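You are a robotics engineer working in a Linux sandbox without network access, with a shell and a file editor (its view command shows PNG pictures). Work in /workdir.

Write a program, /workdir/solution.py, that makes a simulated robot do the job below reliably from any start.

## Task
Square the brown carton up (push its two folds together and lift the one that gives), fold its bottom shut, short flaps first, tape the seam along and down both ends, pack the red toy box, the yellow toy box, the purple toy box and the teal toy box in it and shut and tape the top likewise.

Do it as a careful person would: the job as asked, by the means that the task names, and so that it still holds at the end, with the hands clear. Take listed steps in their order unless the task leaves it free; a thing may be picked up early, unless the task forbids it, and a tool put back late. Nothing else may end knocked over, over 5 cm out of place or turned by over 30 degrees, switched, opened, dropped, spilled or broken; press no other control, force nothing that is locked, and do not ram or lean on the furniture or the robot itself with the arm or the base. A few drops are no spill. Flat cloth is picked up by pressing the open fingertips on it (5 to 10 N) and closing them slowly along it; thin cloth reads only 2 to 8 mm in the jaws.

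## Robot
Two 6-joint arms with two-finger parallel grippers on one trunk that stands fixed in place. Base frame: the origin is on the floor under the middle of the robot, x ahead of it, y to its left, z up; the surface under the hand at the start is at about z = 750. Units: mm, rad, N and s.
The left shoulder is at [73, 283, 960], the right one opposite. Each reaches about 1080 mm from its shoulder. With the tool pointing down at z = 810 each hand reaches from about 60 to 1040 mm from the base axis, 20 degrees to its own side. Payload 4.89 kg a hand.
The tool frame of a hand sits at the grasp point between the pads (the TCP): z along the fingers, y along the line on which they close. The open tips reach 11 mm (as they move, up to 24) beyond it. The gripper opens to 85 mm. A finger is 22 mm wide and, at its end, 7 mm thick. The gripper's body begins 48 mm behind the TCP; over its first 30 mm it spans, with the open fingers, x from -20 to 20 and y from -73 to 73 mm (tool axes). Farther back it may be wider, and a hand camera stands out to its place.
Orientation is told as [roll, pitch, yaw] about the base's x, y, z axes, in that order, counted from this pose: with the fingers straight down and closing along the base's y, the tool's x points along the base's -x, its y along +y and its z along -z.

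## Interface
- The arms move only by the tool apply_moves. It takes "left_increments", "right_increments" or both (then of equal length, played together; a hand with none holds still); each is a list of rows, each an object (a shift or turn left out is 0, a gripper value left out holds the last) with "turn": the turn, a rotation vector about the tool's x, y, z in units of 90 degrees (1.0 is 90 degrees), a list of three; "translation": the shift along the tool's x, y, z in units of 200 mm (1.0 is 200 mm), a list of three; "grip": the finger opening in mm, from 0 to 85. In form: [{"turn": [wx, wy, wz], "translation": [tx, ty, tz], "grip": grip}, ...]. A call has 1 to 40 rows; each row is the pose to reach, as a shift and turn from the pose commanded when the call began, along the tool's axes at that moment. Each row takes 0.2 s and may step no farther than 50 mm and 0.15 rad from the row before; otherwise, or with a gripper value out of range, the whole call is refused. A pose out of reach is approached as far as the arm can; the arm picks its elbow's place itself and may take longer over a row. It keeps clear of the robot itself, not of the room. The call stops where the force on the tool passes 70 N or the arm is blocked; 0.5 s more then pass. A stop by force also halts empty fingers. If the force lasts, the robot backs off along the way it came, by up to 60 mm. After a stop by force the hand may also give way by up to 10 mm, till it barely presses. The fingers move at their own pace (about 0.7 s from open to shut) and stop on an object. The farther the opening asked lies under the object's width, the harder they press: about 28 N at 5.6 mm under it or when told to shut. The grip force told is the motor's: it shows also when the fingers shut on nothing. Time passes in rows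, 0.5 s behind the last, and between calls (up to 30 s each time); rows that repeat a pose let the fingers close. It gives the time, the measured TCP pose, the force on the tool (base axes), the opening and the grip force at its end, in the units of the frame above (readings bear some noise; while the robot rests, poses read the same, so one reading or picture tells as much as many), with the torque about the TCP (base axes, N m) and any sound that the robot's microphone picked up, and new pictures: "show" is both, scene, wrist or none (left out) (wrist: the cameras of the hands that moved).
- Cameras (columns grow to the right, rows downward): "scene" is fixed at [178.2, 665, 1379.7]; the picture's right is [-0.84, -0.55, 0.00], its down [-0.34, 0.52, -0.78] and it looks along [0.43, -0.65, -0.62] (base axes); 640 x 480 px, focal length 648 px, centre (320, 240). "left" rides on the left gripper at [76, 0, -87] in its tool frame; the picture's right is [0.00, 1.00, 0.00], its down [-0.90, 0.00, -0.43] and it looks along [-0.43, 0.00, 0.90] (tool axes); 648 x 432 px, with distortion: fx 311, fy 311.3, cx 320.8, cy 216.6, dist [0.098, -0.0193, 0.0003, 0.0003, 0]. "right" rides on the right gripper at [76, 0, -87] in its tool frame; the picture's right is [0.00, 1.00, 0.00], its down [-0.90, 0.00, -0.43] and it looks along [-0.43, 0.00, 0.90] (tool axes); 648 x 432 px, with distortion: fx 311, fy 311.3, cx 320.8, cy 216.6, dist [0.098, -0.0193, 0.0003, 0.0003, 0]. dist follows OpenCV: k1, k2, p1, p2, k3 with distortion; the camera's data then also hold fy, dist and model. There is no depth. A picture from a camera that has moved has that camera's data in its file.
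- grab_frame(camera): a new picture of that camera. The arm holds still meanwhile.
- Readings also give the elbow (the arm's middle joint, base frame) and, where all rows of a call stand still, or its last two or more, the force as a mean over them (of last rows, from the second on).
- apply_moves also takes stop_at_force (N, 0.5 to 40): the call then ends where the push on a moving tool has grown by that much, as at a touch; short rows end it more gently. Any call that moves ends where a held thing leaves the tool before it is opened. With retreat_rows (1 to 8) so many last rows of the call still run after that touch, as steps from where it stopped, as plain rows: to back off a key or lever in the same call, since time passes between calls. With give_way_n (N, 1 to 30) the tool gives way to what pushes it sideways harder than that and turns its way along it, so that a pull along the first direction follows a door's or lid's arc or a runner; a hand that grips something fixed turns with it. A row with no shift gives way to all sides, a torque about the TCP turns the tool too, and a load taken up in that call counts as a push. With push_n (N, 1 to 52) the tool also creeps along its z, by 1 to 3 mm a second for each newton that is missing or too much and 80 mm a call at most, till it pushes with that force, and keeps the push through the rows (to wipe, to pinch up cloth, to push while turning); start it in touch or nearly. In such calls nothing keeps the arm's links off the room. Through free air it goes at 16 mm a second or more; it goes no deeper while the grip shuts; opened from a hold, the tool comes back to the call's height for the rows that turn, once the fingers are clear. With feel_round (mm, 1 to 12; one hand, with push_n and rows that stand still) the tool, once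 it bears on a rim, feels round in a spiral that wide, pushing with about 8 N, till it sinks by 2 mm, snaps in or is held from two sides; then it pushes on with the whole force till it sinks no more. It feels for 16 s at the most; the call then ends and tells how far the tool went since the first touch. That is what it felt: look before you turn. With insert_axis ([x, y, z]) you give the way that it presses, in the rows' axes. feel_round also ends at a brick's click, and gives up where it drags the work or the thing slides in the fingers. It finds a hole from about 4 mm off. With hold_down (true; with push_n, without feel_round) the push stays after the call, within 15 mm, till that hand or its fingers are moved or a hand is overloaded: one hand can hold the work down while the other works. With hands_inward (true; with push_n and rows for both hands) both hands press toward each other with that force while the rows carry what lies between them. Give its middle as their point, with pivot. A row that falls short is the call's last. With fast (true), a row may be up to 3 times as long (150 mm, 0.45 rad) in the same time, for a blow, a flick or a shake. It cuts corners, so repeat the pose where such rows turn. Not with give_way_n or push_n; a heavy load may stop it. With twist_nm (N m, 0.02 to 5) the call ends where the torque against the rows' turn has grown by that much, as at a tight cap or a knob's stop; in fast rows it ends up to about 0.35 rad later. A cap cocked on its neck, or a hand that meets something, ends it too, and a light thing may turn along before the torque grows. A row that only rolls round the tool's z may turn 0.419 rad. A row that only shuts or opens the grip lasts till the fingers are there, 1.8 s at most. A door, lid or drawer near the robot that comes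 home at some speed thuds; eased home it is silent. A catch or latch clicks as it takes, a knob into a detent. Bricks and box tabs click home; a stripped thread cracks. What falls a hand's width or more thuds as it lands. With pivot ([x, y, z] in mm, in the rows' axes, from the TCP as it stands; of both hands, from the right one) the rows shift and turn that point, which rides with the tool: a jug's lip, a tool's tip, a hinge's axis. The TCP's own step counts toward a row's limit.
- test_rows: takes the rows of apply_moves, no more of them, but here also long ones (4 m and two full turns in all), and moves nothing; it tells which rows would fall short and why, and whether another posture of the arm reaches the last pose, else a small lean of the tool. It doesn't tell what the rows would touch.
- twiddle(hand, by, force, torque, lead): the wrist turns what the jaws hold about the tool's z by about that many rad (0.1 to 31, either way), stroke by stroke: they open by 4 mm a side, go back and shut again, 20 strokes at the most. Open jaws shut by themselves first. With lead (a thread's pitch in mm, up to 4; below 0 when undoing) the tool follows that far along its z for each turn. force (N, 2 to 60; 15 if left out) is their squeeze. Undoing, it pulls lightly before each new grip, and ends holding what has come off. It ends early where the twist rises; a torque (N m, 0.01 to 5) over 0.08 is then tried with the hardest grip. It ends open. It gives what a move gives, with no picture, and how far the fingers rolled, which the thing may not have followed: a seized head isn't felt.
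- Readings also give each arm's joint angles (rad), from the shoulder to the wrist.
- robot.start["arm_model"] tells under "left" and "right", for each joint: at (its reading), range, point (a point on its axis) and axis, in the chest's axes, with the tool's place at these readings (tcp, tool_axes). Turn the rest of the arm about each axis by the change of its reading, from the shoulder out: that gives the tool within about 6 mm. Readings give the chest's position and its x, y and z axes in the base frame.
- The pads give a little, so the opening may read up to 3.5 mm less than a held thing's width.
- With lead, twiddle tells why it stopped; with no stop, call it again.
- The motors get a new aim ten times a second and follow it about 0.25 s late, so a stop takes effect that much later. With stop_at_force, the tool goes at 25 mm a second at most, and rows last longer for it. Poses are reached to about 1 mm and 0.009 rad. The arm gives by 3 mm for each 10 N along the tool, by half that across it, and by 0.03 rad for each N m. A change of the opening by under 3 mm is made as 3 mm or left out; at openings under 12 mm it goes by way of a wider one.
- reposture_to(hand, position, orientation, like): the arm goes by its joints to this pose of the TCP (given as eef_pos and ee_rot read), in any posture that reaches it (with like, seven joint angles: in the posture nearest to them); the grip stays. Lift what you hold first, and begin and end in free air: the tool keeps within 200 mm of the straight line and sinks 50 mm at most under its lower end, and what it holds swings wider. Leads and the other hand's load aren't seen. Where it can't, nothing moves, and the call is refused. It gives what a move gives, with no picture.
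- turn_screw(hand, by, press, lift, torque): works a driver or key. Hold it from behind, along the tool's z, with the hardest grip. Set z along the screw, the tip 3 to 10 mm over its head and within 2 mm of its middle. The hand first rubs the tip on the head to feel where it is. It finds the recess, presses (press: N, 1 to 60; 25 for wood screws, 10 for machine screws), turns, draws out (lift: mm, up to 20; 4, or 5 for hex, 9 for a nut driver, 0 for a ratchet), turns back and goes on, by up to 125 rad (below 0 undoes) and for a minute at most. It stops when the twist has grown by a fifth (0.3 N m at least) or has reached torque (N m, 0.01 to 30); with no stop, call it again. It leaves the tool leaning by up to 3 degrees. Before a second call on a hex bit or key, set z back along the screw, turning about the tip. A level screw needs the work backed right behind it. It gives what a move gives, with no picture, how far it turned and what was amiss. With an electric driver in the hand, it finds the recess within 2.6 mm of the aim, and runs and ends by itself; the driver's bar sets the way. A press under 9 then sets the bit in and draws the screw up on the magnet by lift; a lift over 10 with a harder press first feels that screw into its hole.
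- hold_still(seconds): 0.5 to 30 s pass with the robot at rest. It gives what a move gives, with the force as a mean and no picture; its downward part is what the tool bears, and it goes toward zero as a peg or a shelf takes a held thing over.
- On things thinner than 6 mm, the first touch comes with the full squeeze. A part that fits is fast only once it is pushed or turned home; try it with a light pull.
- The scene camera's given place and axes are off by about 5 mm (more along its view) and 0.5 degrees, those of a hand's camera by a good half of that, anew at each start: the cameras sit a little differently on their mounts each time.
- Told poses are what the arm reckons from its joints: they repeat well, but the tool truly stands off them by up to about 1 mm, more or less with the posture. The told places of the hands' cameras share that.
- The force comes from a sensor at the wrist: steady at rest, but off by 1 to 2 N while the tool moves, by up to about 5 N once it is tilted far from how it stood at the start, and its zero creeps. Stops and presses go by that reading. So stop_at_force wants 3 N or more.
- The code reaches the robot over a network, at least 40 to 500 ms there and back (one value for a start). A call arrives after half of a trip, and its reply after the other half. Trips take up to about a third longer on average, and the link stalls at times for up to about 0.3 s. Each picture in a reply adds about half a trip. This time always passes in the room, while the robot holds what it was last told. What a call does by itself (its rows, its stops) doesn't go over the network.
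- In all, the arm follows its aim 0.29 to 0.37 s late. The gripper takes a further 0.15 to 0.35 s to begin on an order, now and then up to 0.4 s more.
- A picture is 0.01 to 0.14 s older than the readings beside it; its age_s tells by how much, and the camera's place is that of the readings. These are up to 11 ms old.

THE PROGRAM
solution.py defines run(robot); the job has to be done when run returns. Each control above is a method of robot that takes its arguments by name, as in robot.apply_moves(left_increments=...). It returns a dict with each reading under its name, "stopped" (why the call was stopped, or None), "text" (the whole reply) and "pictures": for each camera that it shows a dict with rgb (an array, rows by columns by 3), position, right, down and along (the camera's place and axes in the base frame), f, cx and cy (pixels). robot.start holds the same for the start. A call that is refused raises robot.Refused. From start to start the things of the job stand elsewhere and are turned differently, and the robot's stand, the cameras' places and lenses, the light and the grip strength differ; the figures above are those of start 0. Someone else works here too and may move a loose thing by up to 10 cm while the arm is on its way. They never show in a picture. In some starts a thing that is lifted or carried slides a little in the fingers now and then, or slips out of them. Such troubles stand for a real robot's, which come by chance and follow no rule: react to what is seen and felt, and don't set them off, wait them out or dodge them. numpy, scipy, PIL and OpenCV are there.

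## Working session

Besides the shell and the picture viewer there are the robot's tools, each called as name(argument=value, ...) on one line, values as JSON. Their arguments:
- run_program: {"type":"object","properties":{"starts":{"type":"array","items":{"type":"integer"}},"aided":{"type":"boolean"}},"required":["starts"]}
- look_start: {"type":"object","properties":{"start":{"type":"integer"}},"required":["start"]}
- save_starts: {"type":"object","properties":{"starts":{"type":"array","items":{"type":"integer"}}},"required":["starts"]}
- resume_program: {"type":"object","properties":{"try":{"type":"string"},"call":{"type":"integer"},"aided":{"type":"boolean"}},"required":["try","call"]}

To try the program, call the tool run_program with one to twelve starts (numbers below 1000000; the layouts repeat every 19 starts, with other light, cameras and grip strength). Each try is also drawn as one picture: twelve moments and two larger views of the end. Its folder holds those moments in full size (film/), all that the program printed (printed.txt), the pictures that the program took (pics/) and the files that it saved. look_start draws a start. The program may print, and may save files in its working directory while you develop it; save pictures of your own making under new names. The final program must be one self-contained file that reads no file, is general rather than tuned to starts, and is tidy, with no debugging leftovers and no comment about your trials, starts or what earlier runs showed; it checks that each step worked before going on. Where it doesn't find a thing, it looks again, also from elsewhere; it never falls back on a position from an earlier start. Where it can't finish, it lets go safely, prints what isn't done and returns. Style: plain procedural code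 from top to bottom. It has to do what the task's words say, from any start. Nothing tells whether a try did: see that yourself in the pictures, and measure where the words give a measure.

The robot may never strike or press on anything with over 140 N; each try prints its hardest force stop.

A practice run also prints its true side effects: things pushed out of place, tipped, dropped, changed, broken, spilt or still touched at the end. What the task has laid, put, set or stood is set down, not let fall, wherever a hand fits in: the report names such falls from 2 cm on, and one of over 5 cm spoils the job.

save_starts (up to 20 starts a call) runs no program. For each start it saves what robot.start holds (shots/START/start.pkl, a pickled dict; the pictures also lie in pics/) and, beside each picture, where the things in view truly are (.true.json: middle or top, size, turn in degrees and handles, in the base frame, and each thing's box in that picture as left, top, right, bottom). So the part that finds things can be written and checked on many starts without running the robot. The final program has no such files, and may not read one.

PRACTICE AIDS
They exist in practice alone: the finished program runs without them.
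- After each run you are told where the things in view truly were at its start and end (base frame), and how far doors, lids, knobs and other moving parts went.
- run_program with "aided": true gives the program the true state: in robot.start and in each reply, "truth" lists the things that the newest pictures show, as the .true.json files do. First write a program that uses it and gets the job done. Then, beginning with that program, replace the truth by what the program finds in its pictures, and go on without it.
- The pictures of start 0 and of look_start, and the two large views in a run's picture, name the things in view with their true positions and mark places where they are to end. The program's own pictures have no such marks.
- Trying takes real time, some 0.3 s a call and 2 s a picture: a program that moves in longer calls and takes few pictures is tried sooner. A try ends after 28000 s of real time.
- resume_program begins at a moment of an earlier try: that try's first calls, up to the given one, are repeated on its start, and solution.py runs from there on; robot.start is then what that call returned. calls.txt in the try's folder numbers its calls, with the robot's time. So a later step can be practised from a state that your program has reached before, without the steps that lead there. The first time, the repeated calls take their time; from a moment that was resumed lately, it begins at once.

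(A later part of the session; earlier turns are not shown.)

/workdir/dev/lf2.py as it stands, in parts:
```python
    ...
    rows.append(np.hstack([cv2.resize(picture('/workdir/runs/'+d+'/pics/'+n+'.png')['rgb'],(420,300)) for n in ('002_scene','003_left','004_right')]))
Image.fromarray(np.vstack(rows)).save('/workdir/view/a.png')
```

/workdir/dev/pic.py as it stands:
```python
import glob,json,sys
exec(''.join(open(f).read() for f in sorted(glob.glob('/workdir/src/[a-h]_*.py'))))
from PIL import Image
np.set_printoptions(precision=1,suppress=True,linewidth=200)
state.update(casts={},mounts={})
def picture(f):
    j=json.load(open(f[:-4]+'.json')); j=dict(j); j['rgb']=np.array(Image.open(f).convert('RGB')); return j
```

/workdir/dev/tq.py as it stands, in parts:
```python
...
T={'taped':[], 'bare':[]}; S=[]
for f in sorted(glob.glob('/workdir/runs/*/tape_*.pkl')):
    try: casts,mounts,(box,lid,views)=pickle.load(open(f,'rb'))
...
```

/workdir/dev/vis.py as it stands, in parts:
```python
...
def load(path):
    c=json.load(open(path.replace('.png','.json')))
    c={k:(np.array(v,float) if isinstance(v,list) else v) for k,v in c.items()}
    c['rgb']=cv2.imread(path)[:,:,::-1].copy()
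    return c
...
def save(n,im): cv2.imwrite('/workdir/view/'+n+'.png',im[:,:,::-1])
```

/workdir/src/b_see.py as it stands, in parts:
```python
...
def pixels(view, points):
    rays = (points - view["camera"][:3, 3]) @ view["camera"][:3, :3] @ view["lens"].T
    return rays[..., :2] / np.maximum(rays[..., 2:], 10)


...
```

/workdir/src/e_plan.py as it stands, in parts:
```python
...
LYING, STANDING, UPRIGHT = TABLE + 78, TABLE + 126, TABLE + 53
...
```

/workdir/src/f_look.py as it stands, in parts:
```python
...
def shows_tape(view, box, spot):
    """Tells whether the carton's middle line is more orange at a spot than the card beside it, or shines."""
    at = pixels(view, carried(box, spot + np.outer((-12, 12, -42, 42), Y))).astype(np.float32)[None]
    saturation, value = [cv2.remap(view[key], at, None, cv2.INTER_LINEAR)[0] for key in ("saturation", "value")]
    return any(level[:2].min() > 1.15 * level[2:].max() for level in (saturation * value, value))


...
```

run_program(starts=[48,42,46,51,39,40,43,44,45,47,49,50])

```text
start 48: the program ran to its end; ended at 1292 s after 597 calls; force stops 0; side effects: none; picture: runs/075_start48/film.png
truly, at the start (base frame, mm): red toy box middle [265.0, 10.0, 770.0], turned 22.0 degrees; brown carton inside top [299.0, -185.0, 828.0], turned -82.0 degrees; yellow toy box middle [477.0, 18.0, 770.0], turned 180.0 degrees; purple toy box middle [604.0, 97.0, 770.0], turned -120.0 degrees; teal toy box middle [466.0, 198.0, 770.0], turned 54.0 degrees; leaflet middle [675.0, -203.0, 883.0], turned -75.0 degrees; brown carton back top flap middle [453.0, -314.0, 761.0], turned to 0.0 degrees (shut 90.0, open 0.0); brown carton right top flap middle [454.0, -349.0, 754.0], turned to -0.0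 degrees (shut 90.0, open 0.0); brown carton back wall middle [365.0, -327.0, 761.0], turned to 178.0 degrees (shut 90.0, open 0.0); brown carton right wall middle [370.0, -362.0, 754.0], turned to 2.0 degrees (shut 90.0, open 0.0); brown carton front top flap middle [431.0, -165.0, 752.0], turned to 0.0 degrees (shut 90.0, open 0.0); brown carton left top flap middle [422.0, -131.0, 758.0], turned to 0.0 degrees (shut 90.0, open 0.0); red tape gun middle [416.0, -571.0, 779.0], turned 10.0 degrees; brown carton back bottom flap middle [277.0, -340.0, 761.0], turned to 0.0 degrees (shut 90.0, open 0.0); brown carton left wall middle [338.0, -144.0, 758.0], turned to 2.0 degrees (shut 90.0, open 0.0); brown carton right bottom flap middle [286.0, -374.0, 754.0], turned to -0.0 degrees (shut 90.0, open 0.0)
truly, at the end (base frame, mm): brown carton middle [489.0, -101.0, 802.0], turned -112.0 degrees; red tape gun middle [434.0, -568.0, 779.0], turned 9.0 degrees
truly, parts that move: brown carton back top flap turns from 90 (shut) to 0 (open) degrees: 0 at the start, -0.3 to 90.3 on the way, 90 at the end; brown carton right top flap turns from 90 (shut) to 0 (open) degrees: -0 at the start, -0 to 90 on the way, 89.7 at the end; brown carton back wall turns from 90 (shut) to 0 (open) degrees: 178 at the start, 45 to 178 on the way, 90.5 at the end; brown carton right wall turns from 90 (shut) to 0 (open) degrees: 2 at the start, 2 to 135 on the way, 89.5 at the end; brown carton front top flap turns from 90 (shut) to 0 (open) degrees: 0 at the start, -0.3 to 90.3 on the way, 90 at the end; brown carton left top flap turns from 90 (shut) to 0 (open) degrees: 0 at the start, 0 to 90.5 on the way, 89.7 at the end; brown carton back bottom flap turns from 90 (shut) to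 0 (open) degrees: 0 at the start, 0 to 90.3 on the way, 89.9 at the end; brown carton left wall turns from 90 (shut) to 0 (open) degrees: 2 at the start, 2 to 135 on the way, 89.5 at the end
Done: find the things on the table
Done: square the carton up
Done: stand it bottom up
Done: fold its bottom shut
Done: tape its bottom
Done: put the tape gun back
Done: turn the carton over
Done: pack the red toy box
Done: pack the yellow toy box
Done: pack the purple toy box
Done: pack the teal toy box
Done: fold its top shut
Done: tape its top
Done: put the tape gun back

start 42: the program ran to its end; ended at 1837 s after 858 calls; force stops 0; side effects: none; picture: runs/075_start42/film.png
truly, at the start (base frame, mm): red toy box middle [310.0, 65.0, 770.0], turned -116.0 degrees; brown carton inside top [339.0, -177.0, 828.0], turned -57.0 degrees; yellow toy box middle [419.0, 76.0, 770.0], turned 177.0 degrees; purple toy box middle [533.0, 90.0, 770.0], turned 84.0 degrees; teal toy box middle [342.0, 206.0, 770.0], turned 155.0 degrees; leaflet middle [739.0, -170.0, 883.0], turned -93.0 degrees; brown carton back top flap middle [532.0, -230.0, 761.0], turned to 0.0 degrees (shut 90.0, open 0.0); brown carton right wall middle [477.0, -308.0, 754.0], turned to 2.0 degrees (shut 90.0, open 0.0); brown carton back wall middle [458.0, -278.0, 761.0], turned to 178.0 degrees (shut 90.0, open 0.0); brown carton front top flap middle [451.0, -104.0, 752.0], turned to 0.0 degrees (shut 90.0, open 0.0); brown carton left top flap middle [429.0, -77.0, 758.0], turned to 0.0 degrees (shut 90.0, open 0.0); brown carton right bottom flap middle [406.0, -354.0, 754.0], turned to -0.0 degrees (shut 90.0, open 0.0); brown carton back bottom flap middle [383.0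, -327.0, 761.0], turned to 0.0 degrees (shut 90.0, open 0.0); brown carton left wall middle [357.0, -123.0, 758.0], turned to 2.0 degrees (shut 90.0, open 0.0)
truly, at the end (base frame, mm): brown carton middle [512.0, -264.0, 802.0], turned -122.0 degrees; red tape gun middle [433.0, -518.0, 779.0], turned 10.0 degrees; brown carton right top flap middle [408.0, -286.0, 849.0], turned to 90.0 degrees (shut 90.0, open 0.0); brown carton right wall middle [387.0, -318.0, 802.0], turned to 89.6 degrees (shut 90.0, open 0.0)
truly, parts that move: brown carton back top flap turns from 90 (shut) to 0 (open) degrees: 0 at the start, 0 to 90.3 on the way, 90.3 at the end; brown carton right wall turns from 90 (shut) to 0 (open) degrees: 2 at the start, 2 to 135 on the way, 89.6 at the end; brown carton back wall turns from 90 (shut) to 0 (open) degrees: 178 at the start, 45 to 178 on the way, 90.4 at the end; brown carton front top flap turns from 90 (shut) to 0 (open) degrees: 0 at the start, 0 to 90.4 on the way, 90.3 at the end; brown carton left top flap turns from 90 (shut) to 0 (open) degrees: 0 at the start, 0 to 90.1 on the way, 89.9 at the end; brown carton right bottom flap turns from 90 (shut) to 0 (open) degrees: -0 at the start, -0 to 91 on the way, 89.7 at the end; brown carton back bottom flap turns from 90 (shut) to 0 (open) degrees: 0 at the start, -0.2 to 90.3 on the way, 90 at the end; brown carton left wall turns from 90 (shut) to 0 (open) degrees: 2 at the start, 2 to 135 on the way, 89.6 at the end
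Done: find the things on the table
Done: square the carton up
Done: stand it bottom up
Done: fold its bottom shut
Done: tape its bottom
Done: put the tape gun back
Done: turn the carton over
Done: pack the red toy box
Trouble: the yellow toy box slipped out of the fingers
Done: pack the yellow toy box
Trouble: the purple toy box has been moved
Done: pack the purple toy box
Done: pack the teal toy box
Done: fold its top shut
Trouble: the tape gun slipped out of the fingers
Trouble: the tape gun slipped out of the fingers
Trouble: an arm met something
Trouble: the roller lost touch with the carton
Done: tape its top
Done: put the tape gun back

start 46: the program ran to its end; ended at 1301 s after 595 calls; force stops 0; side effects: none; picture: runs/075_start46/film.png
truly, at the start (base frame, mm): red toy box middle [555.0, 46.0, 770.0], turned 6.0 degrees; brown carton inside top [342.0, -110.0, 828.0], turned -90.0 degrees; purple toy box middle [438.0, 100.0, 770.0], turned 4.0 degrees; teal toy box middle [506.0, 238.0, 770.0], turned -137.0 degrees; leaflet middle [721.0, -185.0, 883.0], turned -90.0 degrees; brown carton back top flap middle [476.0, -260.0, 761.0], turned to 0.0 degrees (shut 90.0, open 0.0); brown carton right top flap middle [472.0, -295.0, 754.0], turned to -0.0 degrees (shut 90.0, open 0.0); brown carton front top flap middle [476.0, -110.0, 752.0], turned to 0.0 degrees (shut 90.0, open 0.0); brown carton left top flap middle [472.0, -75.0, 758.0], turned to 0.0 degrees (shut 90.0, open 0.0); brown carton back wall middle [387.0, -260.0, 761.0], turned to 178.0 degrees (shut 90.0, open 0.0); brown carton right wall middle [387.0, -295.0, 754.0], turned to 2.0 degrees (shut 90.0, open 0.0); brown carton left wall middle [387.0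, -75.0, 758.0], turned to 2.0 degrees (shut 90.0, open 0.0); brown carton back bottom flap middle [298.0, -260.0, 761.0], turned to 0.0 degrees (shut 90.0, open 0.0); brown carton right bottom flap middle [302.0, -295.0, 754.0], turned to -0.0 degrees (shut 90.0, open 0.0); red tape gun middle [416.0, -521.0, 779.0], turned 10.0 degrees; brown carton front bottom flap middle [298.0, -110.0, 752.0], turned to 0.0 degrees (shut 90.0, open 0.0)
truly, at the end (base frame, mm): brown carton middle [535.0, -229.0, 802.0], turned -121.0 degrees; red tape gun middle [432.0, -518.0, 779.0], turned 9.0 degrees; brown carton right top flap middle [431.0, -253.0, 849.0], turned to 89.7 degrees (shut 90.0, open 0.0); brown carton right wall middle [411.0, -285.0, 802.0], turned to 89.5 degrees (shut 90.0, open 0.0)
truly, parts that move: brown carton back top flap turns from 90 (shut) to 0 (open) degrees: 0 at the start, -0.1 to 90.3 on the way, 90 at the end; brown carton right top flap turns from 90 (shut) to 0 (open) degrees: -0 at the start, -0 to 90 on the way, 89.7 at the end; brown carton front top flap turns from 90 (shut) to 0 (open) degrees: 0 at the start, 0 to 90.3 on the way, 90 at the end; brown carton left top flap turns from 90 (shut) to 0 (open) degrees: 0 at the start, 0 to 90.1 on the way, 89.7 at the end; brown carton back wall turns from 90 (shut) to 0 (open) degrees: 178 at the start, 45 to 178 on the way, 90.5 at the end; brown carton right wall turns from 90 (shut) to 0 (open) degrees: 2 at the start, 2 to 135 on the way, 89.5 at the end; brown carton left wall turns from 90 (shut) to 0 (open) degrees: 2 at the start, 2 to 135 on the way, 89.5 at the end; brown carton back bottom flap turns from 90 (shut) to 0 (open) degrees: 0 at the start, 0 to 90.3 on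 the way, 90 at the end
Done: find the things on the table
Done: square the carton up
Done: stand it bottom up
Done: fold its bottom shut
Done: tape its bottom
Done: put the tape gun back
Done: turn the carton over
Done: pack the red toy box
Done: pack the yellow toy box
Done: pack the purple toy box
Done: pack the teal toy box
Done: fold its top shut
Done: tape its top
Done: put the tape gun back

start 51: the program ran to its end; ended at 1480 s after 589 calls; force stops 0; side effects: none; picture: runs/075_start51/film.png
truly, at the start (base frame, mm): brown carton middle [412.0, -62.0, 752.0], turned -80.0 degrees; red toy box middle [410.0, 137.0, 770.0], turned -122.0 degrees; brown carton inside top [368.0, -70.0, 828.0], turned -80.0 degrees; yellow toy box middle [337.0, 294.0, 770.0], turned 101.0 degrees; purple toy box middle [540.0, 225.0, 770.0], turned -178.0 degrees; teal toy box middle [280.0, 166.0, 770.0], turned -136.0 degrees; brown carton back top flap middle [525.0, -194.0, 761.0], turned to 0.0 degrees (shut 90.0, open 0.0); leaflet middle [768.0, -4.0, 883.0], turned -89.0 degrees; brown carton front top flap middle [499.0, -46.0, 752.0], turned to 0.0 degrees (shut 90.0, open 0.0); brown carton back wall middle [438.0, -209.0, 761.0], turned to 178.0 degrees (shut 90.0, open 0.0); brown carton left top flap middle [489.0, -12.0, 758.0], turned to 0.0 degrees (shut 90.0, open 0.0); brown carton left wall middle [405.0, -27.0, 758.0], turned to 2.0 degrees (shut 90.0, open 0.0); brown carton back bottom flap middle [351.0, -225.0, 761.0], turned to 0.0 degrees (shut 90.0, open 0.0); brown carton front bottom flap middle [324.0, -77.0, 752.0], turned to 0.0 degrees (shut 90.0, open 0.0); brown carton left bottom flap middle [322.0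, -42.0, 758.0], turned to 0.0 degrees (shut 90.0, open 0.0); red tape gun middle [416.0, -471.0, 779.0], turned 10.0 degrees
truly, at the end (base frame, mm): brown carton middle [534.0, -172.0, 802.0], turned -121.0 degrees; red tape gun middle [433.0, -468.0, 779.0], turned 10.0 degrees
truly, parts that move: brown carton back top flap turns from 90 (shut) to 0 (open) degrees: 0 at the start, 0 to 90.3 on the way, 90 at the end; brown carton front top flap turns from 90 (shut) to 0 (open) degrees: 0 at the start, -0.4 to 90.1 on the way, 90 at the end; brown carton back wall turns from 90 (shut) to 0 (open) degrees: 178 at the start, 45 to 178 on the way, 90.6 at the end; brown carton left top flap turns from 90 (shut) to 0 (open) degrees: 0 at the start, 0 to 90 on the way, 89.7 at the end; brown carton left wall turns from 90 (shut) to 0 (open) degrees: 2 at the start, 2 to 135 on the way, 89.4 at the end; brown carton back bottom flap turns from 90 (shut) to 0 (open) degrees: 0 at the start, -0.6 to 90.3 on the way, 90 at the end; brown carton front bottom flap turns from 90 (shut) to 0 (open) degrees: 0 at the start, 0 to 90.3 on the way, 90 at the end; brown carton left bottom flap turns from 90 (shut) to 0 (open) degrees: 0 at the start, 0 to 90.5 on the way, 89.7 at the end
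Done: find the things on the table
Done: square the carton up
Done: stand it bottom up
Done: fold its bottom shut
Done: tape its bottom
Done: put the tape gun back
Done: turn the carton over
Done: pack the red toy box
Done: pack the yellow toy box
Done: pack the purple toy box
Done: pack the teal toy box
Done: fold its top shut
Done: tape its top
Done: put the tape gun back

start 39: the program ran to its end; ended at 1397 s after 617 calls; force stops 0; side effects: none; picture: runs/075_start39/film.png
truly, at the start (base frame, mm): red toy box middle [440.0, 224.0, 770.0], turned -95.0 degrees; brown carton inside top [442.0, -160.0, 828.0], turned -90.0 degrees; yellow toy box middle [604.0, 19.0, 770.0], turned 106.0 degrees; purple toy box middle [596.0, 206.0, 770.0], turned 90.0 degrees; teal toy box middle [382.0, 90.0, 770.0], turned 116.0 degrees; brown carton left wall middle [487.0, -125.0, 758.0], turned to 2.0 degrees (shut 90.0, open 0.0); brown carton front top flap middle [576.0, -160.0, 752.0], turned to 0.0 degrees (shut 90.0, open 0.0); brown carton back wall middle [487.0, -310.0, 761.0], turned to 178.0 degrees (shut 90.0, open 0.0); brown carton left top flap middle [572.0, -125.0, 758.0], turned to 0.0 degrees (shut 90.0, open 0.0); brown carton back top flap middle [576.0, -310.0, 761.0], turned to 0.0 degrees (shut 90.0, open 0.0); brown carton front bottom flap middle [398.0, -160.0, 752.0], turned to 0.0 degrees (shut 90.0, open 0.0); brown carton left bottom flap middle [402.0, -125.0, 758.0], turned to 0.0 degrees (shut 90.0, open 0.0); brown carton back bottom flap middle [398.0, -310.0, 761.0], turned to 0.0 degrees (shut 90.0, open 0.0); leaflet middle [821.0, -235.0, 883.0], turned -90.0 degrees; red tape gun middle [516.0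, -571.0, 779.0], turned 10.0 degrees
truly, at the end (base frame, mm): brown carton middle [559.0, -275.0, 802.0], turned -121.0 degrees; brown carton right top flap middle [455.0, -299.0, 849.0], turned to 89.7 degrees (shut 90.0, open 0.0); red tape gun middle [532.0, -567.0, 779.0], turned 10.0 degrees; brown carton right wall middle [436.0, -332.0, 802.0], turned to 90.2 degrees (shut 90.0, open 0.0)
truly, parts that move: brown carton left wall turns from 90 (shut) to 0 (open) degrees: 2 at the start, 2 to 135 on the way, 90.2 at the end; brown carton front top flap turns from 90 (shut) to 0 (open) degrees: 0 at the start, -0.5 to 90.2 on the way, 90 at the end; brown carton back wall turns from 90 (shut) to 0 (open) degrees: 178 at the start, 45 to 178 on the way, 89.8 at the end; brown carton left top flap turns from 90 (shut) to 0 (open) degrees: 0 at the start, 0 to 89.9 on the way, 89.7 at the end; brown carton back top flap turns from 90 (shut) to 0 (open) degrees: 0 at the start, 0 to 90.2 on the way, 90 at the end; brown carton front bottom flap turns from 90 (shut) to 0 (open) degrees: 0 at the start, 0 to 90.3 on the way, 90 at the end; brown carton left bottom flap turns from 90 (shut) to 0 (open) degrees: 0 at the start, 0 to 90.9 on the way, 89.7 at the end; brown carton back bottom flap turns from 90 (shut) to 0 (open) degrees: 0 at the start, 0 to 90.3 on the way, 90 at the end
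Done: find the things on the table
Done: square the carton up
Done: stand it bottom up
Done: fold its bottom shut
Done: tape its bottom
Done: put the tape gun back
Done: turn the carton over
Done: pack the red toy box
Trouble: the yellow toy box has been moved
Done: pack the yellow toy box
Done: pack the purple toy box
Done: pack the teal toy box
Done: fold its top shut
Done: tape its top
Done: put the tape gun back

start 40: the program ran to its end; ended at 1247 s after 600 calls; force stops 0; side effects: none; picture: runs/075_start40/film.png
truly, at the start (base frame, mm): brown carton middle [465.0, -271.0, 752.0], turned -82.0 degrees; red toy box middle [378.0, -39.0, 770.0], turned -92.0 degrees; brown carton inside top [421.0, -278.0, 828.0], turned -82.0 degrees; yellow toy box middle [462.0, 96.0, 770.0], turned 48.0 degrees; purple toy box middle [540.0, -29.0, 770.0], turned 79.0 degrees; teal toy box middle [649.0, 79.0, 770.0], turned 26.0 degrees; brown carton back wall middle [486.0, -420.0, 761.0], turned to 178.0 degrees (shut 90.0, open 0.0); brown carton back top flap middle [574.0, -408.0, 761.0], turned to 0.0 degrees (shut 90.0, open 0.0); brown carton front top flap middle [553.0, -259.0, 752.0], turned to 0.0 degrees (shut 90.0, open 0.0); brown carton back bottom flap middle [398.0, -432.0, 761.0], turned to 0.0 degrees (shut 90.0, open 0.0); brown carton left wall middle [460.0, -237.0, 758.0], turned to 2.0 degrees (shut 90.0, open 0.0); brown carton left top flap middle [544.0, -225.0, 758.0], turned to 0.0 degrees (shut 90.0, open 0.0); brown carton front bottom flap middle [377.0, -284.0, 752.0], turned to 0.0 degrees (shut 90.0, open 0.0); brown carton left bottom flap middle [376.0, -248.0, 758.0], turned to 0.0 degrees (shut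 90.0, open 0.0); leaflet middle [811.0, -278.0, 883.0], turned -88.0 degrees; red tape gun middle [516.0, -671.0, 779.0], turned 10.0 degrees
truly, at the end (base frame, mm): brown carton middle [539.0, -404.0, 802.0], turned -131.0 degrees; brown carton right top flap middle [433.0, -409.0, 849.0], turned to 89.7 degrees (shut 90.0, open 0.0); brown carton right wall middle [408.0, -438.0, 802.0], turned to 90.3 degrees (shut 90.0, open 0.0); brown carton front top flap middle [510.0, -379.0, 853.0], turned to 90.0 degrees (shut 90.0, open 0.0); brown carton back top flap middle [452.0, -327.0, 853.0], turned to 90.0 degrees (shut 90.0, open 0.0); red tape gun middle [535.0, -669.0, 779.0], turned 10.0 degrees; brown carton back wall middle [424.0, -302.0, 802.0], turned to 89.7 degrees (shut 90.0, open 0.0); brown carton left top flap middle [529.0, -297.0, 849.0], turned to 89.7 degrees (shut 90.0, open 0.0)
truly, parts that move: brown carton back wall turns from 90 (shut) to 0 (open) degrees: 178 at the start, 45 to 178 on the way, 89.7 at the end; brown carton back top flap turns from 90 (shut) to 0 (open) degrees: 0 at the start, -0.3 to 90 on the way, 90 at the end; brown carton front top flap turns from 90 (shut) to 0 (open) degrees: 0 at the start, -0.1 to 90 on the way, 90 at the end; brown carton back bottom flap turns from 90 (shut) to 0 (open) degrees: 0 at the start, 0 to 90.3 on the way, 90 at the end; brown carton left wall turns from 90 (shut) to 0 (open) degrees: 2 at the start, 2 to 135 on the way, 90.3 at the end; brown carton left top flap turns from 90 (shut) to 0 (open) degrees: 0 at the start, 0 to 89.7 on the way, 89.7 at the end; brown carton front bottom flap turns from 90 (shut) to 0 (open) degrees: 0 at the start, 0 to 90.3 on the way,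 89.9 at the end; brown carton left bottom flap turns from 90 (shut) to 0 (open) degrees: 0 at the start, 0 to 90.9 on the way, 89.7 at the end
Done: find the things on the table
Done: square the carton up
Done: stand it bottom up
Done: fold its bottom shut
Done: tape its bottom
Done: put the tape gun back
Done: turn the carton over
Done: pack the red toy box
Done: pack the yellow toy box
Done: pack the purple toy box
Done: pack the teal toy box
Done: fold its top shut
Done: tape its top
Done: put the tape gun back

start 43: the program ran to its end; ended at 1327 s after 614 calls; force stops 0; side effects: none; picture: runs/075_start43/film.png
truly, at the start (base frame, mm): brown carton middle [444.0, -149.0, 752.0], turned -71.0 degrees; red toy box middle [330.0, 66.0, 770.0], turned -94.0 degrees; brown carton inside top [401.0, -163.0, 828.0], turned -71.0 degrees; yellow toy box middle [444.0, 250.0, 770.0], turned 33.0 degrees; purple toy box middle [617.0, 23.0, 770.0], turned -65.0 degrees; teal toy box middle [486.0, 86.0, 770.0], turned 90.0 degrees; leaflet middle [738.0, -251.0, 883.0], turned -89.0 degrees; brown carton back top flap middle [576.0, -263.0, 761.0], turned to 0.0 degrees (shut 90.0, open 0.0); brown carton back wall middle [491.0, -291.0, 761.0], turned to 178.0 degrees (shut 90.0, open 0.0); brown carton front top flap middle [528.0, -121.0, 752.0], turned to 0.0 degrees (shut 90.0, open 0.0); brown carton left top flap middle [513.0, -89.0, 758.0], turned to 0.0 degrees (shut 90.0, open 0.0); brown carton back bottom flap middle [407.0, -320.0, 761.0], turned to 0.0 degrees (shut 90.0, open 0.0); brown carton left wall middle [432.0, -116.0, 758.0], turned to 2.0 degrees (shut 90.0, open 0.0); brown carton front bottom flap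 middle [359.0, -177.0, 752.0], turned to 0.0 degrees (shut 90.0, open 0.0); brown carton left bottom flap middle [352.0, -143.0, 758.0], turned to 0.0 degrees (shut 90.0, open 0.0); red tape gun middle [416.0, -571.0, 779.0], turned 10.0 degrees
truly, at the end (base frame, mm): brown carton middle [535.0, -264.0, 802.0], turned -121.0 degrees; red tape gun middle [420.0, -573.0, 779.0], turned 10.0 degrees; brown carton right top flap middle [430.0, -288.0, 849.0], turned to 89.7 degrees (shut 90.0, open 0.0); brown carton right wall middle [411.0, -321.0, 802.0], turned to 89.4 degrees (shut 90.0, open 0.0)
truly, parts that move: brown carton back top flap turns from 90 (shut) to 0 (open) degrees: 0 at the start, -0.2 to 90.3 on the way, 90 at the end; brown carton back wall turns from 90 (shut) to 0 (open) degrees: 178 at the start, 45 to 178 on the way, 90.6 at the end; brown carton front top flap turns from 90 (shut) to 0 (open) degrees: 0 at the start, 0 to 90.3 on the way, 90 at the end; brown carton left top flap turns from 90 (shut) to 0 (open) degrees: 0 at the start, 0 to 89.7 on the way, 89.7 at the end; brown carton back bottom flap turns from 90 (shut) to 0 (open) degrees: 0 at the start, -0.1 to 90.3 on the way, 90 at the end; brown carton left wall turns from 90 (shut) to 0 (open) degrees: 2 at the start, 2 to 135 on the way, 89.4 at the end; brown carton front bottom flap turns from 90 (shut) to 0 (open) degrees: 0 at the start, 0 to 90.3 on the way, 90 at the end; brown carton left bottom flap turns from 90 (shut) to 0 (open) degrees: 0 at the start, 0 to 89.8 on the way, 89.7 at the end
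Done: find the things on the table
Done: square the carton up
Done: stand it bottom up
Done: fold its bottom shut
Trouble: the tape gun slipped out of the fingers
Done: tape its bottom
Done: put the tape gun back
Done: turn the carton over
Done: pack the red toy box
Done: pack the yellow toy box
Done: pack the purple toy box
Done: pack the teal toy box
Done: fold its top shut
Done: tape its top
Done: put the tape gun back

start 44: the program ran to its end; ended at 1462 s after 602 calls; force stops 0; side effects: none; picture: runs/075_start44/film.png
truly, at the start (base frame, mm): brown carton middle [510.0, -54.0, 752.0], turned -92.0 degrees; red toy box middle [322.0, 28.0, 770.0], turned 135.0 degrees; brown carton inside top [466.0, -53.0, 828.0], turned -92.0 degrees; yellow toy box middle [376.0, 206.0, 770.0], turned 180.0 degrees; purple toy box middle [678.0, 137.0, 770.0], turned -10.0 degrees; teal toy box middle [519.0, 148.0, 770.0], turned 70.0 degrees; brown carton back wall middle [505.0, -204.0, 761.0], turned to 178.0 degrees (shut 90.0, open 0.0); brown carton back top flap middle [594.0, -208.0, 761.0], turned to 0.0 degrees (shut 90.0, open 0.0); brown carton right wall middle [503.0, -240.0, 754.0], turned to 2.0 degrees (shut 90.0, open 0.0); brown carton right top flap middle [588.0, -242.0, 754.0], turned to -0.0 degrees (shut 90.0, open 0.0); brown carton back bottom flap middle [416.0, -201.0, 761.0], turned to 0.0 degrees (shut 90.0, open 0.0); brown carton right bottom flap middle [419.0, -236.0, 754.0], turned to -0.0 degrees (shut 90.0, open 0.0); leaflet middle [774.0, -198.0, 883.0], turned -84.0 degrees; brown carton front top flap middle [599.0, -58.0, 752.0], turned to 0.0 degrees (shut 90.0, open 0.0); brown carton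 left wall middle [512.0, -19.0, 758.0], turned to 2.0 degrees (shut 90.0, open 0.0); brown carton left top flap middle [596.0, -23.0, 758.0], turned to 0.0 degrees (shut 90.0, open 0.0)
truly, at the end (base frame, mm): brown carton middle [582.0, -178.0, 802.0], turned -121.0 degrees; red tape gun middle [481.0, -569.0, 779.0], turned 10.0 degrees
truly, parts that move: brown carton back wall turns from 90 (shut) to 0 (open) degrees: 178 at the start, 45 to 178 on the way, 90.6 at the end; brown carton back top flap turns from 90 (shut) to 0 (open) degrees: 0 at the start, 0 to 90.3 on the way, 90 at the end; brown carton right wall turns from 90 (shut) to 0 (open) degrees: 2 at the start, 2 to 135 on the way, 89.4 at the end; brown carton right top flap turns from 90 (shut) to 0 (open) degrees: -0 at the start, -0 to 90 on the way, 89.7 at the end; brown carton back bottom flap turns from 90 (shut) to 0 (open) degrees: 0 at the start, -0.2 to 90.3 on the way, 90 at the end; brown carton right bottom flap turns from 90 (shut) to 0 (open) degrees: -0 at the start, -0 to 90.8 on the way, 89.7 at the end; brown carton front top flap turns from 90 (shut) to 0 (open) degrees: 0 at the start, 0 to 90.3 on the way, 90 at the end; brown carton left wall turns from 90 (shut) to 0 (open) degrees: 2 at the start, 2 to 135 on the way, 89.4 at the end
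Done: find the things on the table
Done: square the carton up
Done: stand it bottom up
Done: fold its bottom shut
Trouble: the tape gun slipped out of the fingers
Done: tape its bottom
Done: put the tape gun back
Done: turn the carton over
Done: pack the red toy box
Done: pack the yellow toy box
Done: pack the purple toy box
Done: pack the teal toy box
Done: fold its top shut
Done: tape its top
Done: put the tape gun back

start 45: the program ran to its end; ended at 1416 s after 635 calls; force stops 0; side effects: none; picture: runs/075_start45/film.png
truly, at the start (base frame, mm): brown carton middle [460.0, -100.0, 752.0], turned -74.0 degrees; red toy box middle [521.0, 105.0, 770.0], turned -41.0 degrees; brown carton inside top [417.0, -112.0, 828.0], turned -74.0 degrees; yellow toy box middle [398.0, 238.0, 770.0], turned 49.0 degrees; purple toy box middle [642.0, 247.0, 770.0], turned -167.0 degrees; teal toy box middle [549.0, 277.0, 770.0], turned 173.0 degrees; leaflet middle [756.0, -64.0, 883.0], turned -82.0 degrees; brown carton front top flap middle [546.0, -76.0, 752.0], turned to 0.0 degrees (shut 90.0, open 0.0); brown carton left top flap middle [532.0, -43.0, 758.0], turned to 0.0 degrees (shut 90.0, open 0.0); brown carton back top flap middle [586.0, -220.0, 761.0], turned to 0.0 degrees (shut 90.0, open 0.0); brown carton left wall middle [451.0, -66.0, 758.0], turned to 2.0 degrees (shut 90.0, open 0.0); brown carton back wall middle [501.0, -244.0, 761.0], turned to 178.0 degrees (shut 90.0, open 0.0); brown carton left bottom flap middle [369.0, -89.0, 758.0], turned to 0.0 degrees (shut 90.0, open 0.0); brown carton front bottom flap middle [374.0, -124.0, 752.0], turned to 0.0 degrees (shut 90.0, open 0.0); brown carton back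 bottom flap middle [415.0, -268.0, 761.0], turned to 0.0 degrees (shut 90.0, open 0.0)
truly, at the end (base frame, mm): brown carton middle [576.0, -175.0, 802.0], turned -111.0 degrees; red tape gun middle [480.0, -466.0, 779.0], turned 9.0 degrees
truly, parts that move: brown carton front top flap turns from 90 (shut) to 0 (open) degrees: 0 at the start, -0.1 to 90.3 on the way, 90 at the end; brown carton left top flap turns from 90 (shut) to 0 (open) degrees: 0 at the start, 0 to 90.1 on the way, 89.7 at the end; brown carton back top flap turns from 90 (shut) to 0 (open) degrees: 0 at the start, -0.1 to 90.3 on the way, 90 at the end; brown carton left wall turns from 90 (shut) to 0 (open) degrees: 2 at the start, 2 to 135 on the way, 89.5 at the end; brown carton back wall turns from 90 (shut) to 0 (open) degrees: 178 at the start, 45 to 178 on the way, 90.5 at the end; brown carton left bottom flap turns from 90 (shut) to 0 (open) degrees: 0 at the start, 0 to 90.8 on the way, 89.7 at the end; brown carton front bottom flap turns from 90 (shut) to 0 (open) degrees: 0 at the start, 0 to 90.3 on the way, 90 at the end; brown carton back bottom flap turns from 90 (shut) to 0 (open) degrees: 0 at the start, -0.3 to 90.3 on the way, 90 at the end
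Done: find the things on the table
Done: square the carton up
Done: stand it bottom up
Done: fold its bottom shut
Done: tape its bottom
Done: put the tape gun back
Done: turn the carton over
Done: pack the red toy box
Done: pack the yellow toy box
Done: pack the purple toy box
Done: pack the teal toy box
Done: fold its top shut
Trouble: the tape gun slipped out of the fingers
Done: tape its top
Done: put the tape gun back

start 47: the program ran to its end; ended at 1281 s after 591 calls; force stops 0; side effects: none; picture: runs/075_start47/film.png
truly, at the start (base frame, mm): red toy box middle [671.0, 181.0, 770.0], turned 99.0 degrees; brown carton inside top [357.0, -67.0, 828.0], turned -98.0 degrees; yellow toy box middle [377.0, 320.0, 770.0], turned -117.0 degrees; purple toy box middle [495.0, 147.0, 770.0], turned -45.0 degrees; teal toy box middle [602.0, 314.0, 770.0], turned 74.0 degrees; brown carton front top flap middle [490.0, -85.0, 752.0], turned to 0.0 degrees (shut 90.0, open 0.0); brown carton left top flap middle [490.0, -50.0, 758.0], turned to 0.0 degrees (shut 90.0, open 0.0); brown carton back top flap middle [469.0, -233.0, 761.0], turned to 0.0 degrees (shut 90.0, open 0.0); leaflet middle [773.0, -161.0, 883.0], turned -87.0 degrees; brown carton right top flap middle [460.0, -268.0, 754.0], turned to -0.0 degrees (shut 90.0, open 0.0); brown carton left wall middle [406.0, -38.0, 758.0], turned to 2.0 degrees (shut 90.0, open 0.0); brown carton back wall middle [381.0, -221.0, 761.0], turned to 178.0 degrees (shut 90.0, open 0.0); brown carton right wall middle [376.0, -256.0, 754.0], turned to 2.0 degrees (shut 90.0, open 0.0); brown carton left bottom flap middle [322.0, -26.0, 758.0], turned to 0.0 degrees (shut 90.0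, open 0.0); brown carton front bottom flap middle [314.0, -61.0, 752.0], turned to 0.0 degrees (shut 90.0, open 0.0); brown carton back bottom flap middle [293.0, -209.0, 761.0], turned to 0.0 degrees (shut 90.0, open 0.0)
truly, at the end (base frame, mm): brown carton middle [504.0, -117.0, 802.0], turned -111.0 degrees; red tape gun middle [478.0, -466.0, 779.0], turned 10.0 degrees
truly, parts that move: brown carton front top flap turns from 90 (shut) to 0 (open) degrees: 0 at the start, 0 to 90.3 on the way, 90 at the end; brown carton left top flap turns from 90 (shut) to 0 (open) degrees: 0 at the start, 0 to 90 on the way, 89.7 at the end; brown carton back top flap turns from 90 (shut) to 0 (open) degrees: 0 at the start, 0 to 90.3 on the way, 90 at the end; brown carton right top flap turns from 90 (shut) to 0 (open) degrees: -0 at the start, -0 to 90 on the way, 89.7 at the end; brown carton left wall turns from 90 (shut) to 0 (open) degrees: 2 at the start, 2 to 135 on the way, 89.5 at the end; brown carton back wall turns from 90 (shut) to 0 (open) degrees: 178 at the start, 45 to 178 on the way, 90.5 at the end; brown carton right wall turns from 90 (shut) to 0 (open) degrees: 2 at the start, 2 to 135 on the way, 89.5 at the end; brown carton left bottom flap turns from 90 (shut) to 0 (open) degrees: 0 at the start, 0 to 90.6 on the way, 89.7 at the end
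Done: find the things on the table
Done: square the carton up
Done: stand it bottom up
Done: fold its bottom shut
Done: tape its bottom
Done: put the tape gun back
Done: turn the carton over
Done: pack the red toy box
Done: pack the yellow toy box
Done: pack the purple toy box
Done: pack the teal toy box
Done: fold its top shut
Done: tape its top
Done: put the tape gun back

start 49: the program ran to its end; ended at 1402 s after 596 calls; force stops 0; side effects: none; picture: runs/075_start49/film.png
truly, at the start (base frame, mm): brown carton middle [560.0, -121.0, 752.0], turned -81.0 degrees; red toy box middle [446.0, 94.0, 770.0], turned 92.0 degrees; brown carton inside top [516.0, -128.0, 828.0], turned -81.0 degrees; yellow toy box middle [454.0, 290.0, 770.0], turned -174.0 degrees; purple toy box middle [594.0, 131.0, 770.0], turned 112.0 degrees; teal toy box middle [560.0, 254.0, 770.0], turned 172.0 degrees; leaflet middle [836.0, -130.0, 883.0], turned -82.0 degrees; brown carton back top flap middle [671.0, -255.0, 761.0], turned to 0.0 degrees (shut 90.0, open 0.0); brown carton front top flap middle [648.0, -107.0, 752.0], turned to 0.0 degrees (shut 90.0, open 0.0); brown carton left top flap middle [639.0, -73.0, 758.0], turned to 0.0 degrees (shut 90.0, open 0.0); brown carton back wall middle [584.0, -269.0, 761.0], turned to 178.0 degrees (shut 90.0, open 0.0); brown carton left wall middle [555.0, -86.0, 758.0], turned to 2.0 degrees (shut 90.0, open 0.0); brown carton right top flap middle [673.0, -291.0, 754.0], turned to -0.0 degrees (shut 90.0, open 0.0); brown carton right wall middle [589.0, -304.0, 754.0], turned to 2.0 degrees (shut 90.0, open 0.0); brown carton back bottom flap middle [496.0, -283.0, 761.0], turned to 0.0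 degrees (shut 90.0, open 0.0); brown carton front bottom flap middle [473.0, -135.0, 752.0], turned to 0.0 degrees (shut 90.0, open 0.0)
truly, at the end (base frame, mm): brown carton middle [597.0, -244.0, 802.0], turned -121.0 degrees; red tape gun middle [530.0, -520.0, 779.0], turned 10.0 degrees; brown carton right top flap middle [494.0, -268.0, 849.0], turned to 89.7 degrees (shut 90.0, open 0.0); brown carton right wall middle [474.0, -300.0, 802.0], turned to 90.3 degrees (shut 90.0, open 0.0)
truly, parts that move: brown carton back top flap turns from 90 (shut) to 0 (open) degrees: 0 at the start, -0.2 to 90.3 on the way, 90 at the end; brown carton front top flap turns from 90 (shut) to 0 (open) degrees: 0 at the start, -0.7 to 90.3 on the way, 90 at the end; brown carton left top flap turns from 90 (shut) to 0 (open) degrees: 0 at the start, 0 to 90 on the way, 89.7 at the end; brown carton back wall turns from 90 (shut) to 0 (open) degrees: 178 at the start, 45 to 178 on the way, 89.7 at the end; brown carton left wall turns from 90 (shut) to 0 (open) degrees: 2 at the start, 2 to 135 on the way, 90.3 at the end; brown carton right top flap turns from 90 (shut) to 0 (open) degrees: -0 at the start, -0 to 90 on the way, 89.7 at the end; brown carton right wall turns from 90 (shut) to 0 (open) degrees: 2 at the start, 2 to 135 on the way, 90.3 at the end; brown carton back bottom flap turns from 90 (shut) to 0 (open) degrees: 0 at the start, -0.1 to 90.3 on the way, 90 at the end
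Done: find the things on the table
Done: square the carton up
Done: stand it bottom up
Done: fold its bottom shut
Done: tape its bottom
Done: put the tape gun back
Done: turn the carton over
Done: pack the red toy box
Done: pack the yellow toy box
Done: pack the purple toy box
Done: pack the teal toy box
Done: fold its top shut
Done: tape its top
Done: put the tape gun back

start 50: the program ran to its end; ended at 1335 s after 582 calls; force stops 0; side effects: none; picture: runs/075_start50/film.png
truly, at the start (base frame, mm): red toy box middle [601.0, 167.0, 770.0], turned -44.0 degrees; brown carton inside top [392.0, -45.0, 828.0], turned -69.0 degrees; yellow toy box middle [619.0, 32.0, 770.0], turned -136.0 degrees; purple toy box middle [482.0, 322.0, 770.0], turned 144.0 degrees; teal toy box middle [351.0, 270.0, 770.0], turned 75.0 degrees; brown carton back top flap middle [571.0, -138.0, 761.0], turned to 0.0 degrees (shut 90.0, open 0.0); brown carton front top flap middle [517.0, 3.0, 752.0], turned to 0.0 degrees (shut 90.0, open 0.0); brown carton left top flap middle [501.0, 34.0, 758.0], turned to 0.0 degrees (shut 90.0, open 0.0); brown carton back wall middle [488.0, -169.0, 761.0], turned to 178.0 degrees (shut 90.0, open 0.0); brown carton right top flap middle [579.0, -172.0, 754.0], turned to -0.0 degrees (shut 90.0, open 0.0); brown carton left wall middle [422.0, 4.0, 758.0], turned to 2.0 degrees (shut 90.0, open 0.0); brown carton right wall middle [500.0, -202.0, 754.0], turned to 2.0 degrees (shut 90.0, open 0.0); leaflet middle [799.0, -202.0, 883.0], turned -88.0 degrees; brown carton back bottom flap middle [404.0, -201.0, 761.0], turned to 0.0 degrees (shut 90.0, open 0.0); brown carton front bottom flap middle [351.0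, -61.0, 752.0], turned to 0.0 degrees (shut 90.0, open 0.0); brown carton left bottom flap middle [342.0, -26.0, 758.0], turned to 0.0 degrees (shut 90.0, open 0.0)
truly, at the end (base frame, mm): brown carton middle [536.0, -128.0, 802.0], turned -111.0 degrees; red tape gun middle [482.0, -516.0, 779.0], turned 10.0 degrees
truly, parts that move: brown carton back top flap turns from 90 (shut) to 0 (open) degrees: 0 at the start, 0 to 90.3 on the way, 90 at the end; brown carton front top flap turns from 90 (shut) to 0 (open) degrees: 0 at the start, -0.8 to 90.3 on the way, 90 at the end; brown carton left top flap turns from 90 (shut) to 0 (open) degrees: 0 at the start, 0 to 90 on the way, 89.7 at the end; brown carton back wall turns from 90 (shut) to 0 (open) degrees: 178 at the start, 45 to 178 on the way, 89.5 at the end; brown carton right top flap turns from 90 (shut) to 0 (open) degrees: -0 at the start, -0 to 90 on the way, 89.7 at the end; brown carton left wall turns from 90 (shut) to 0 (open) degrees: 2 at the start, 2 to 135 on the way, 90.5 at the end; brown carton right wall turns from 90 (shut) to 0 (open) degrees: 2 at the start, 2 to 135 on the way, 90.5 at the end; brown carton back bottom flap turns from 90 (shut) to 0 (open) degrees: 0 at the start, 0 to 90.3 on the way, 90 at the end
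Done: find the things on the table
Done: square the carton up
Done: stand it bottom up
Done: fold its bottom shut
Done: tape its bottom
Done: put the tape gun back
Done: turn the carton over
Done: pack the red toy box
Done: pack the yellow toy box
Done: pack the purple toy box
Done: pack the teal toy box
Done: fold its top shut
Done: tape its top
Done: put the tape gun back
```

```bash
cd /workdir/dev; cat > tv.py <<'E'
from pic import *
import pickle
# tv.py run-prefix : the last tape checks (bottom, top) and the last packing look of each run
rows=[]
def rgb(view):
    im=cv2.cvtColor(np.dstack([view['hue']%360,view['saturation'],view['value']/1.35]).astype(np.float32),cv2.COLOR_HSV2RGB); return (im.clip(0,1)*255).astype(np.uint8)
def crop(view,p,w=300,h=240):
    c=pixels(view,np.array([p]))[0]; return cv2.resize(cv2.getRectSubPix(rgb(view),(w,h),tuple(map(float,c))),(150,120),interpolation=cv2.INTER_AREA)
num=lambda s:int(s.split('_')[-1][:-4])
for d in sorted(glob.glob('/workdir/runs/%s_*'%sys.argv[1])):
    last={}
    for f in sorted(glob.glob(d+'/tape_*.pkl'),key=num):
        _,_,(box,lid,views)=pickle.load(open(f,'rb')); last[box[2,3]]=[crop(v,box[:3,3]+30*Z) for v in views]
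    row=sum([last.get(h,[np.zeros((120,150,3),np.uint8)]*2) for h in (STANDING,UPRIGHT)],[])
    fs=sorted(glob.glob(d+'/pack_*.pkl'),key=num)
    if fs: _,_,(c,box,view)=pickle.load(open(fs[-1],'rb')); row.insert(2,crop(view,box[:3,3]))
    else: row.insert(2,row[0]*0)
    r=np.hstack(row); cv2.putText(r,d.split('start')[1],(2,14),0,0.55,(255,0,0),2); rows.append(r)
if len(rows)%2: rows.append(rows[0]*0)
Image.fromarray(np.vstack([np.hstack([rows[i],np.zeros((120,12,3),np.uint8),rows[i+1]]) for i in range(0,len(rows),2)])).save('/workdir/view/a.png')
E
python3 tv.py 075; cd ../runs; sed -n '/fold its top shut/,$p' 075_start42/log.txt | grep -v "^      \[" | grep -B5 -A1 TROUBLE | cut -c1-200
```

```text
      found gun 0.84 432,-518,10 
#574 t1204 down | R 372,-546,784 F1,-1,-1 w55
#575 t1207 shut | R 372,-546,784 F1,-1,-0 w22
#576 t1212 lift | R 400,-542,921 F1,-1,-5 w22
#577 t1215 to level | L 335,529,1221 F-1,-0,0 w0 | R 411,-490,1210 F1,-1,-1 w0 STOP row 13 (right hand): the held thing left the tool; [sync] TXT heard: thud
TROUBLE the tape gun slipped out of the fingers
#578 t1216  | R 400,-493,1254 F1,-1,-1 w0
--
#616 t1295 down | R 408,-813,779 F1,-0,-1 w55
#617 t1298 shut | R 408,-814,779 F0,-1,-1 w22
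#619 t1304 hang | R 408,-814,1099 F-0,-1,-5 w22
#620 t1305 other away | L 320,580,1120 F-0,-0,0 w85
#621 t1310 over place | R 495,-621,1131 F-1,-1,-1 w0 STOP row 23 (right hand): the held thing left the tool; [sync] TXT heard: thud, thud
TROUBLE the tape gun slipped out of the fingers
#622 t1311  | R 507,-616,1173 F-1,-1,-1 w0
--
#642 t1360 look down | L 320,580,1120 F0,-1,0 w85 | R 528,-834,1069 F-0,-1,-1 w85
      found gun 0.95 548,-833,83 
#645 t1368 over gun | R 556,-904,867 F1,-1,0 w55
      found gun 0.61 547,-836,83 
#648 t1374 down | R 558,-908,792 F1,-1,0 w55 STOP row 6 (right hand): touch; the commanded pose now lies on the row's line, as far along as the tool got
TROUBLE an arm met something
#649 t1375  | R 556,-929,831 F1,-1,-0 w55
--
#714 t1520 left on | L 426,-227,896 F-2,-2,1 w85
#715 t1522 straddle | L 426,-227,869 e9/0.5 F-3,-0,19 w86
#716 t1527 corner | R 289,-503,980 F1,-3,-3 w22 TXT heard: rip
#717 t1528 free | R 286,-507,953 e6/2.7 F-8,-17,12 w23
      felt 5.6 at 5.0
TROUBLE the roller lost touch with the carton
#724 t1539  | R 314,-532,936 e0/1.1 F1,-2,-4 w24
```

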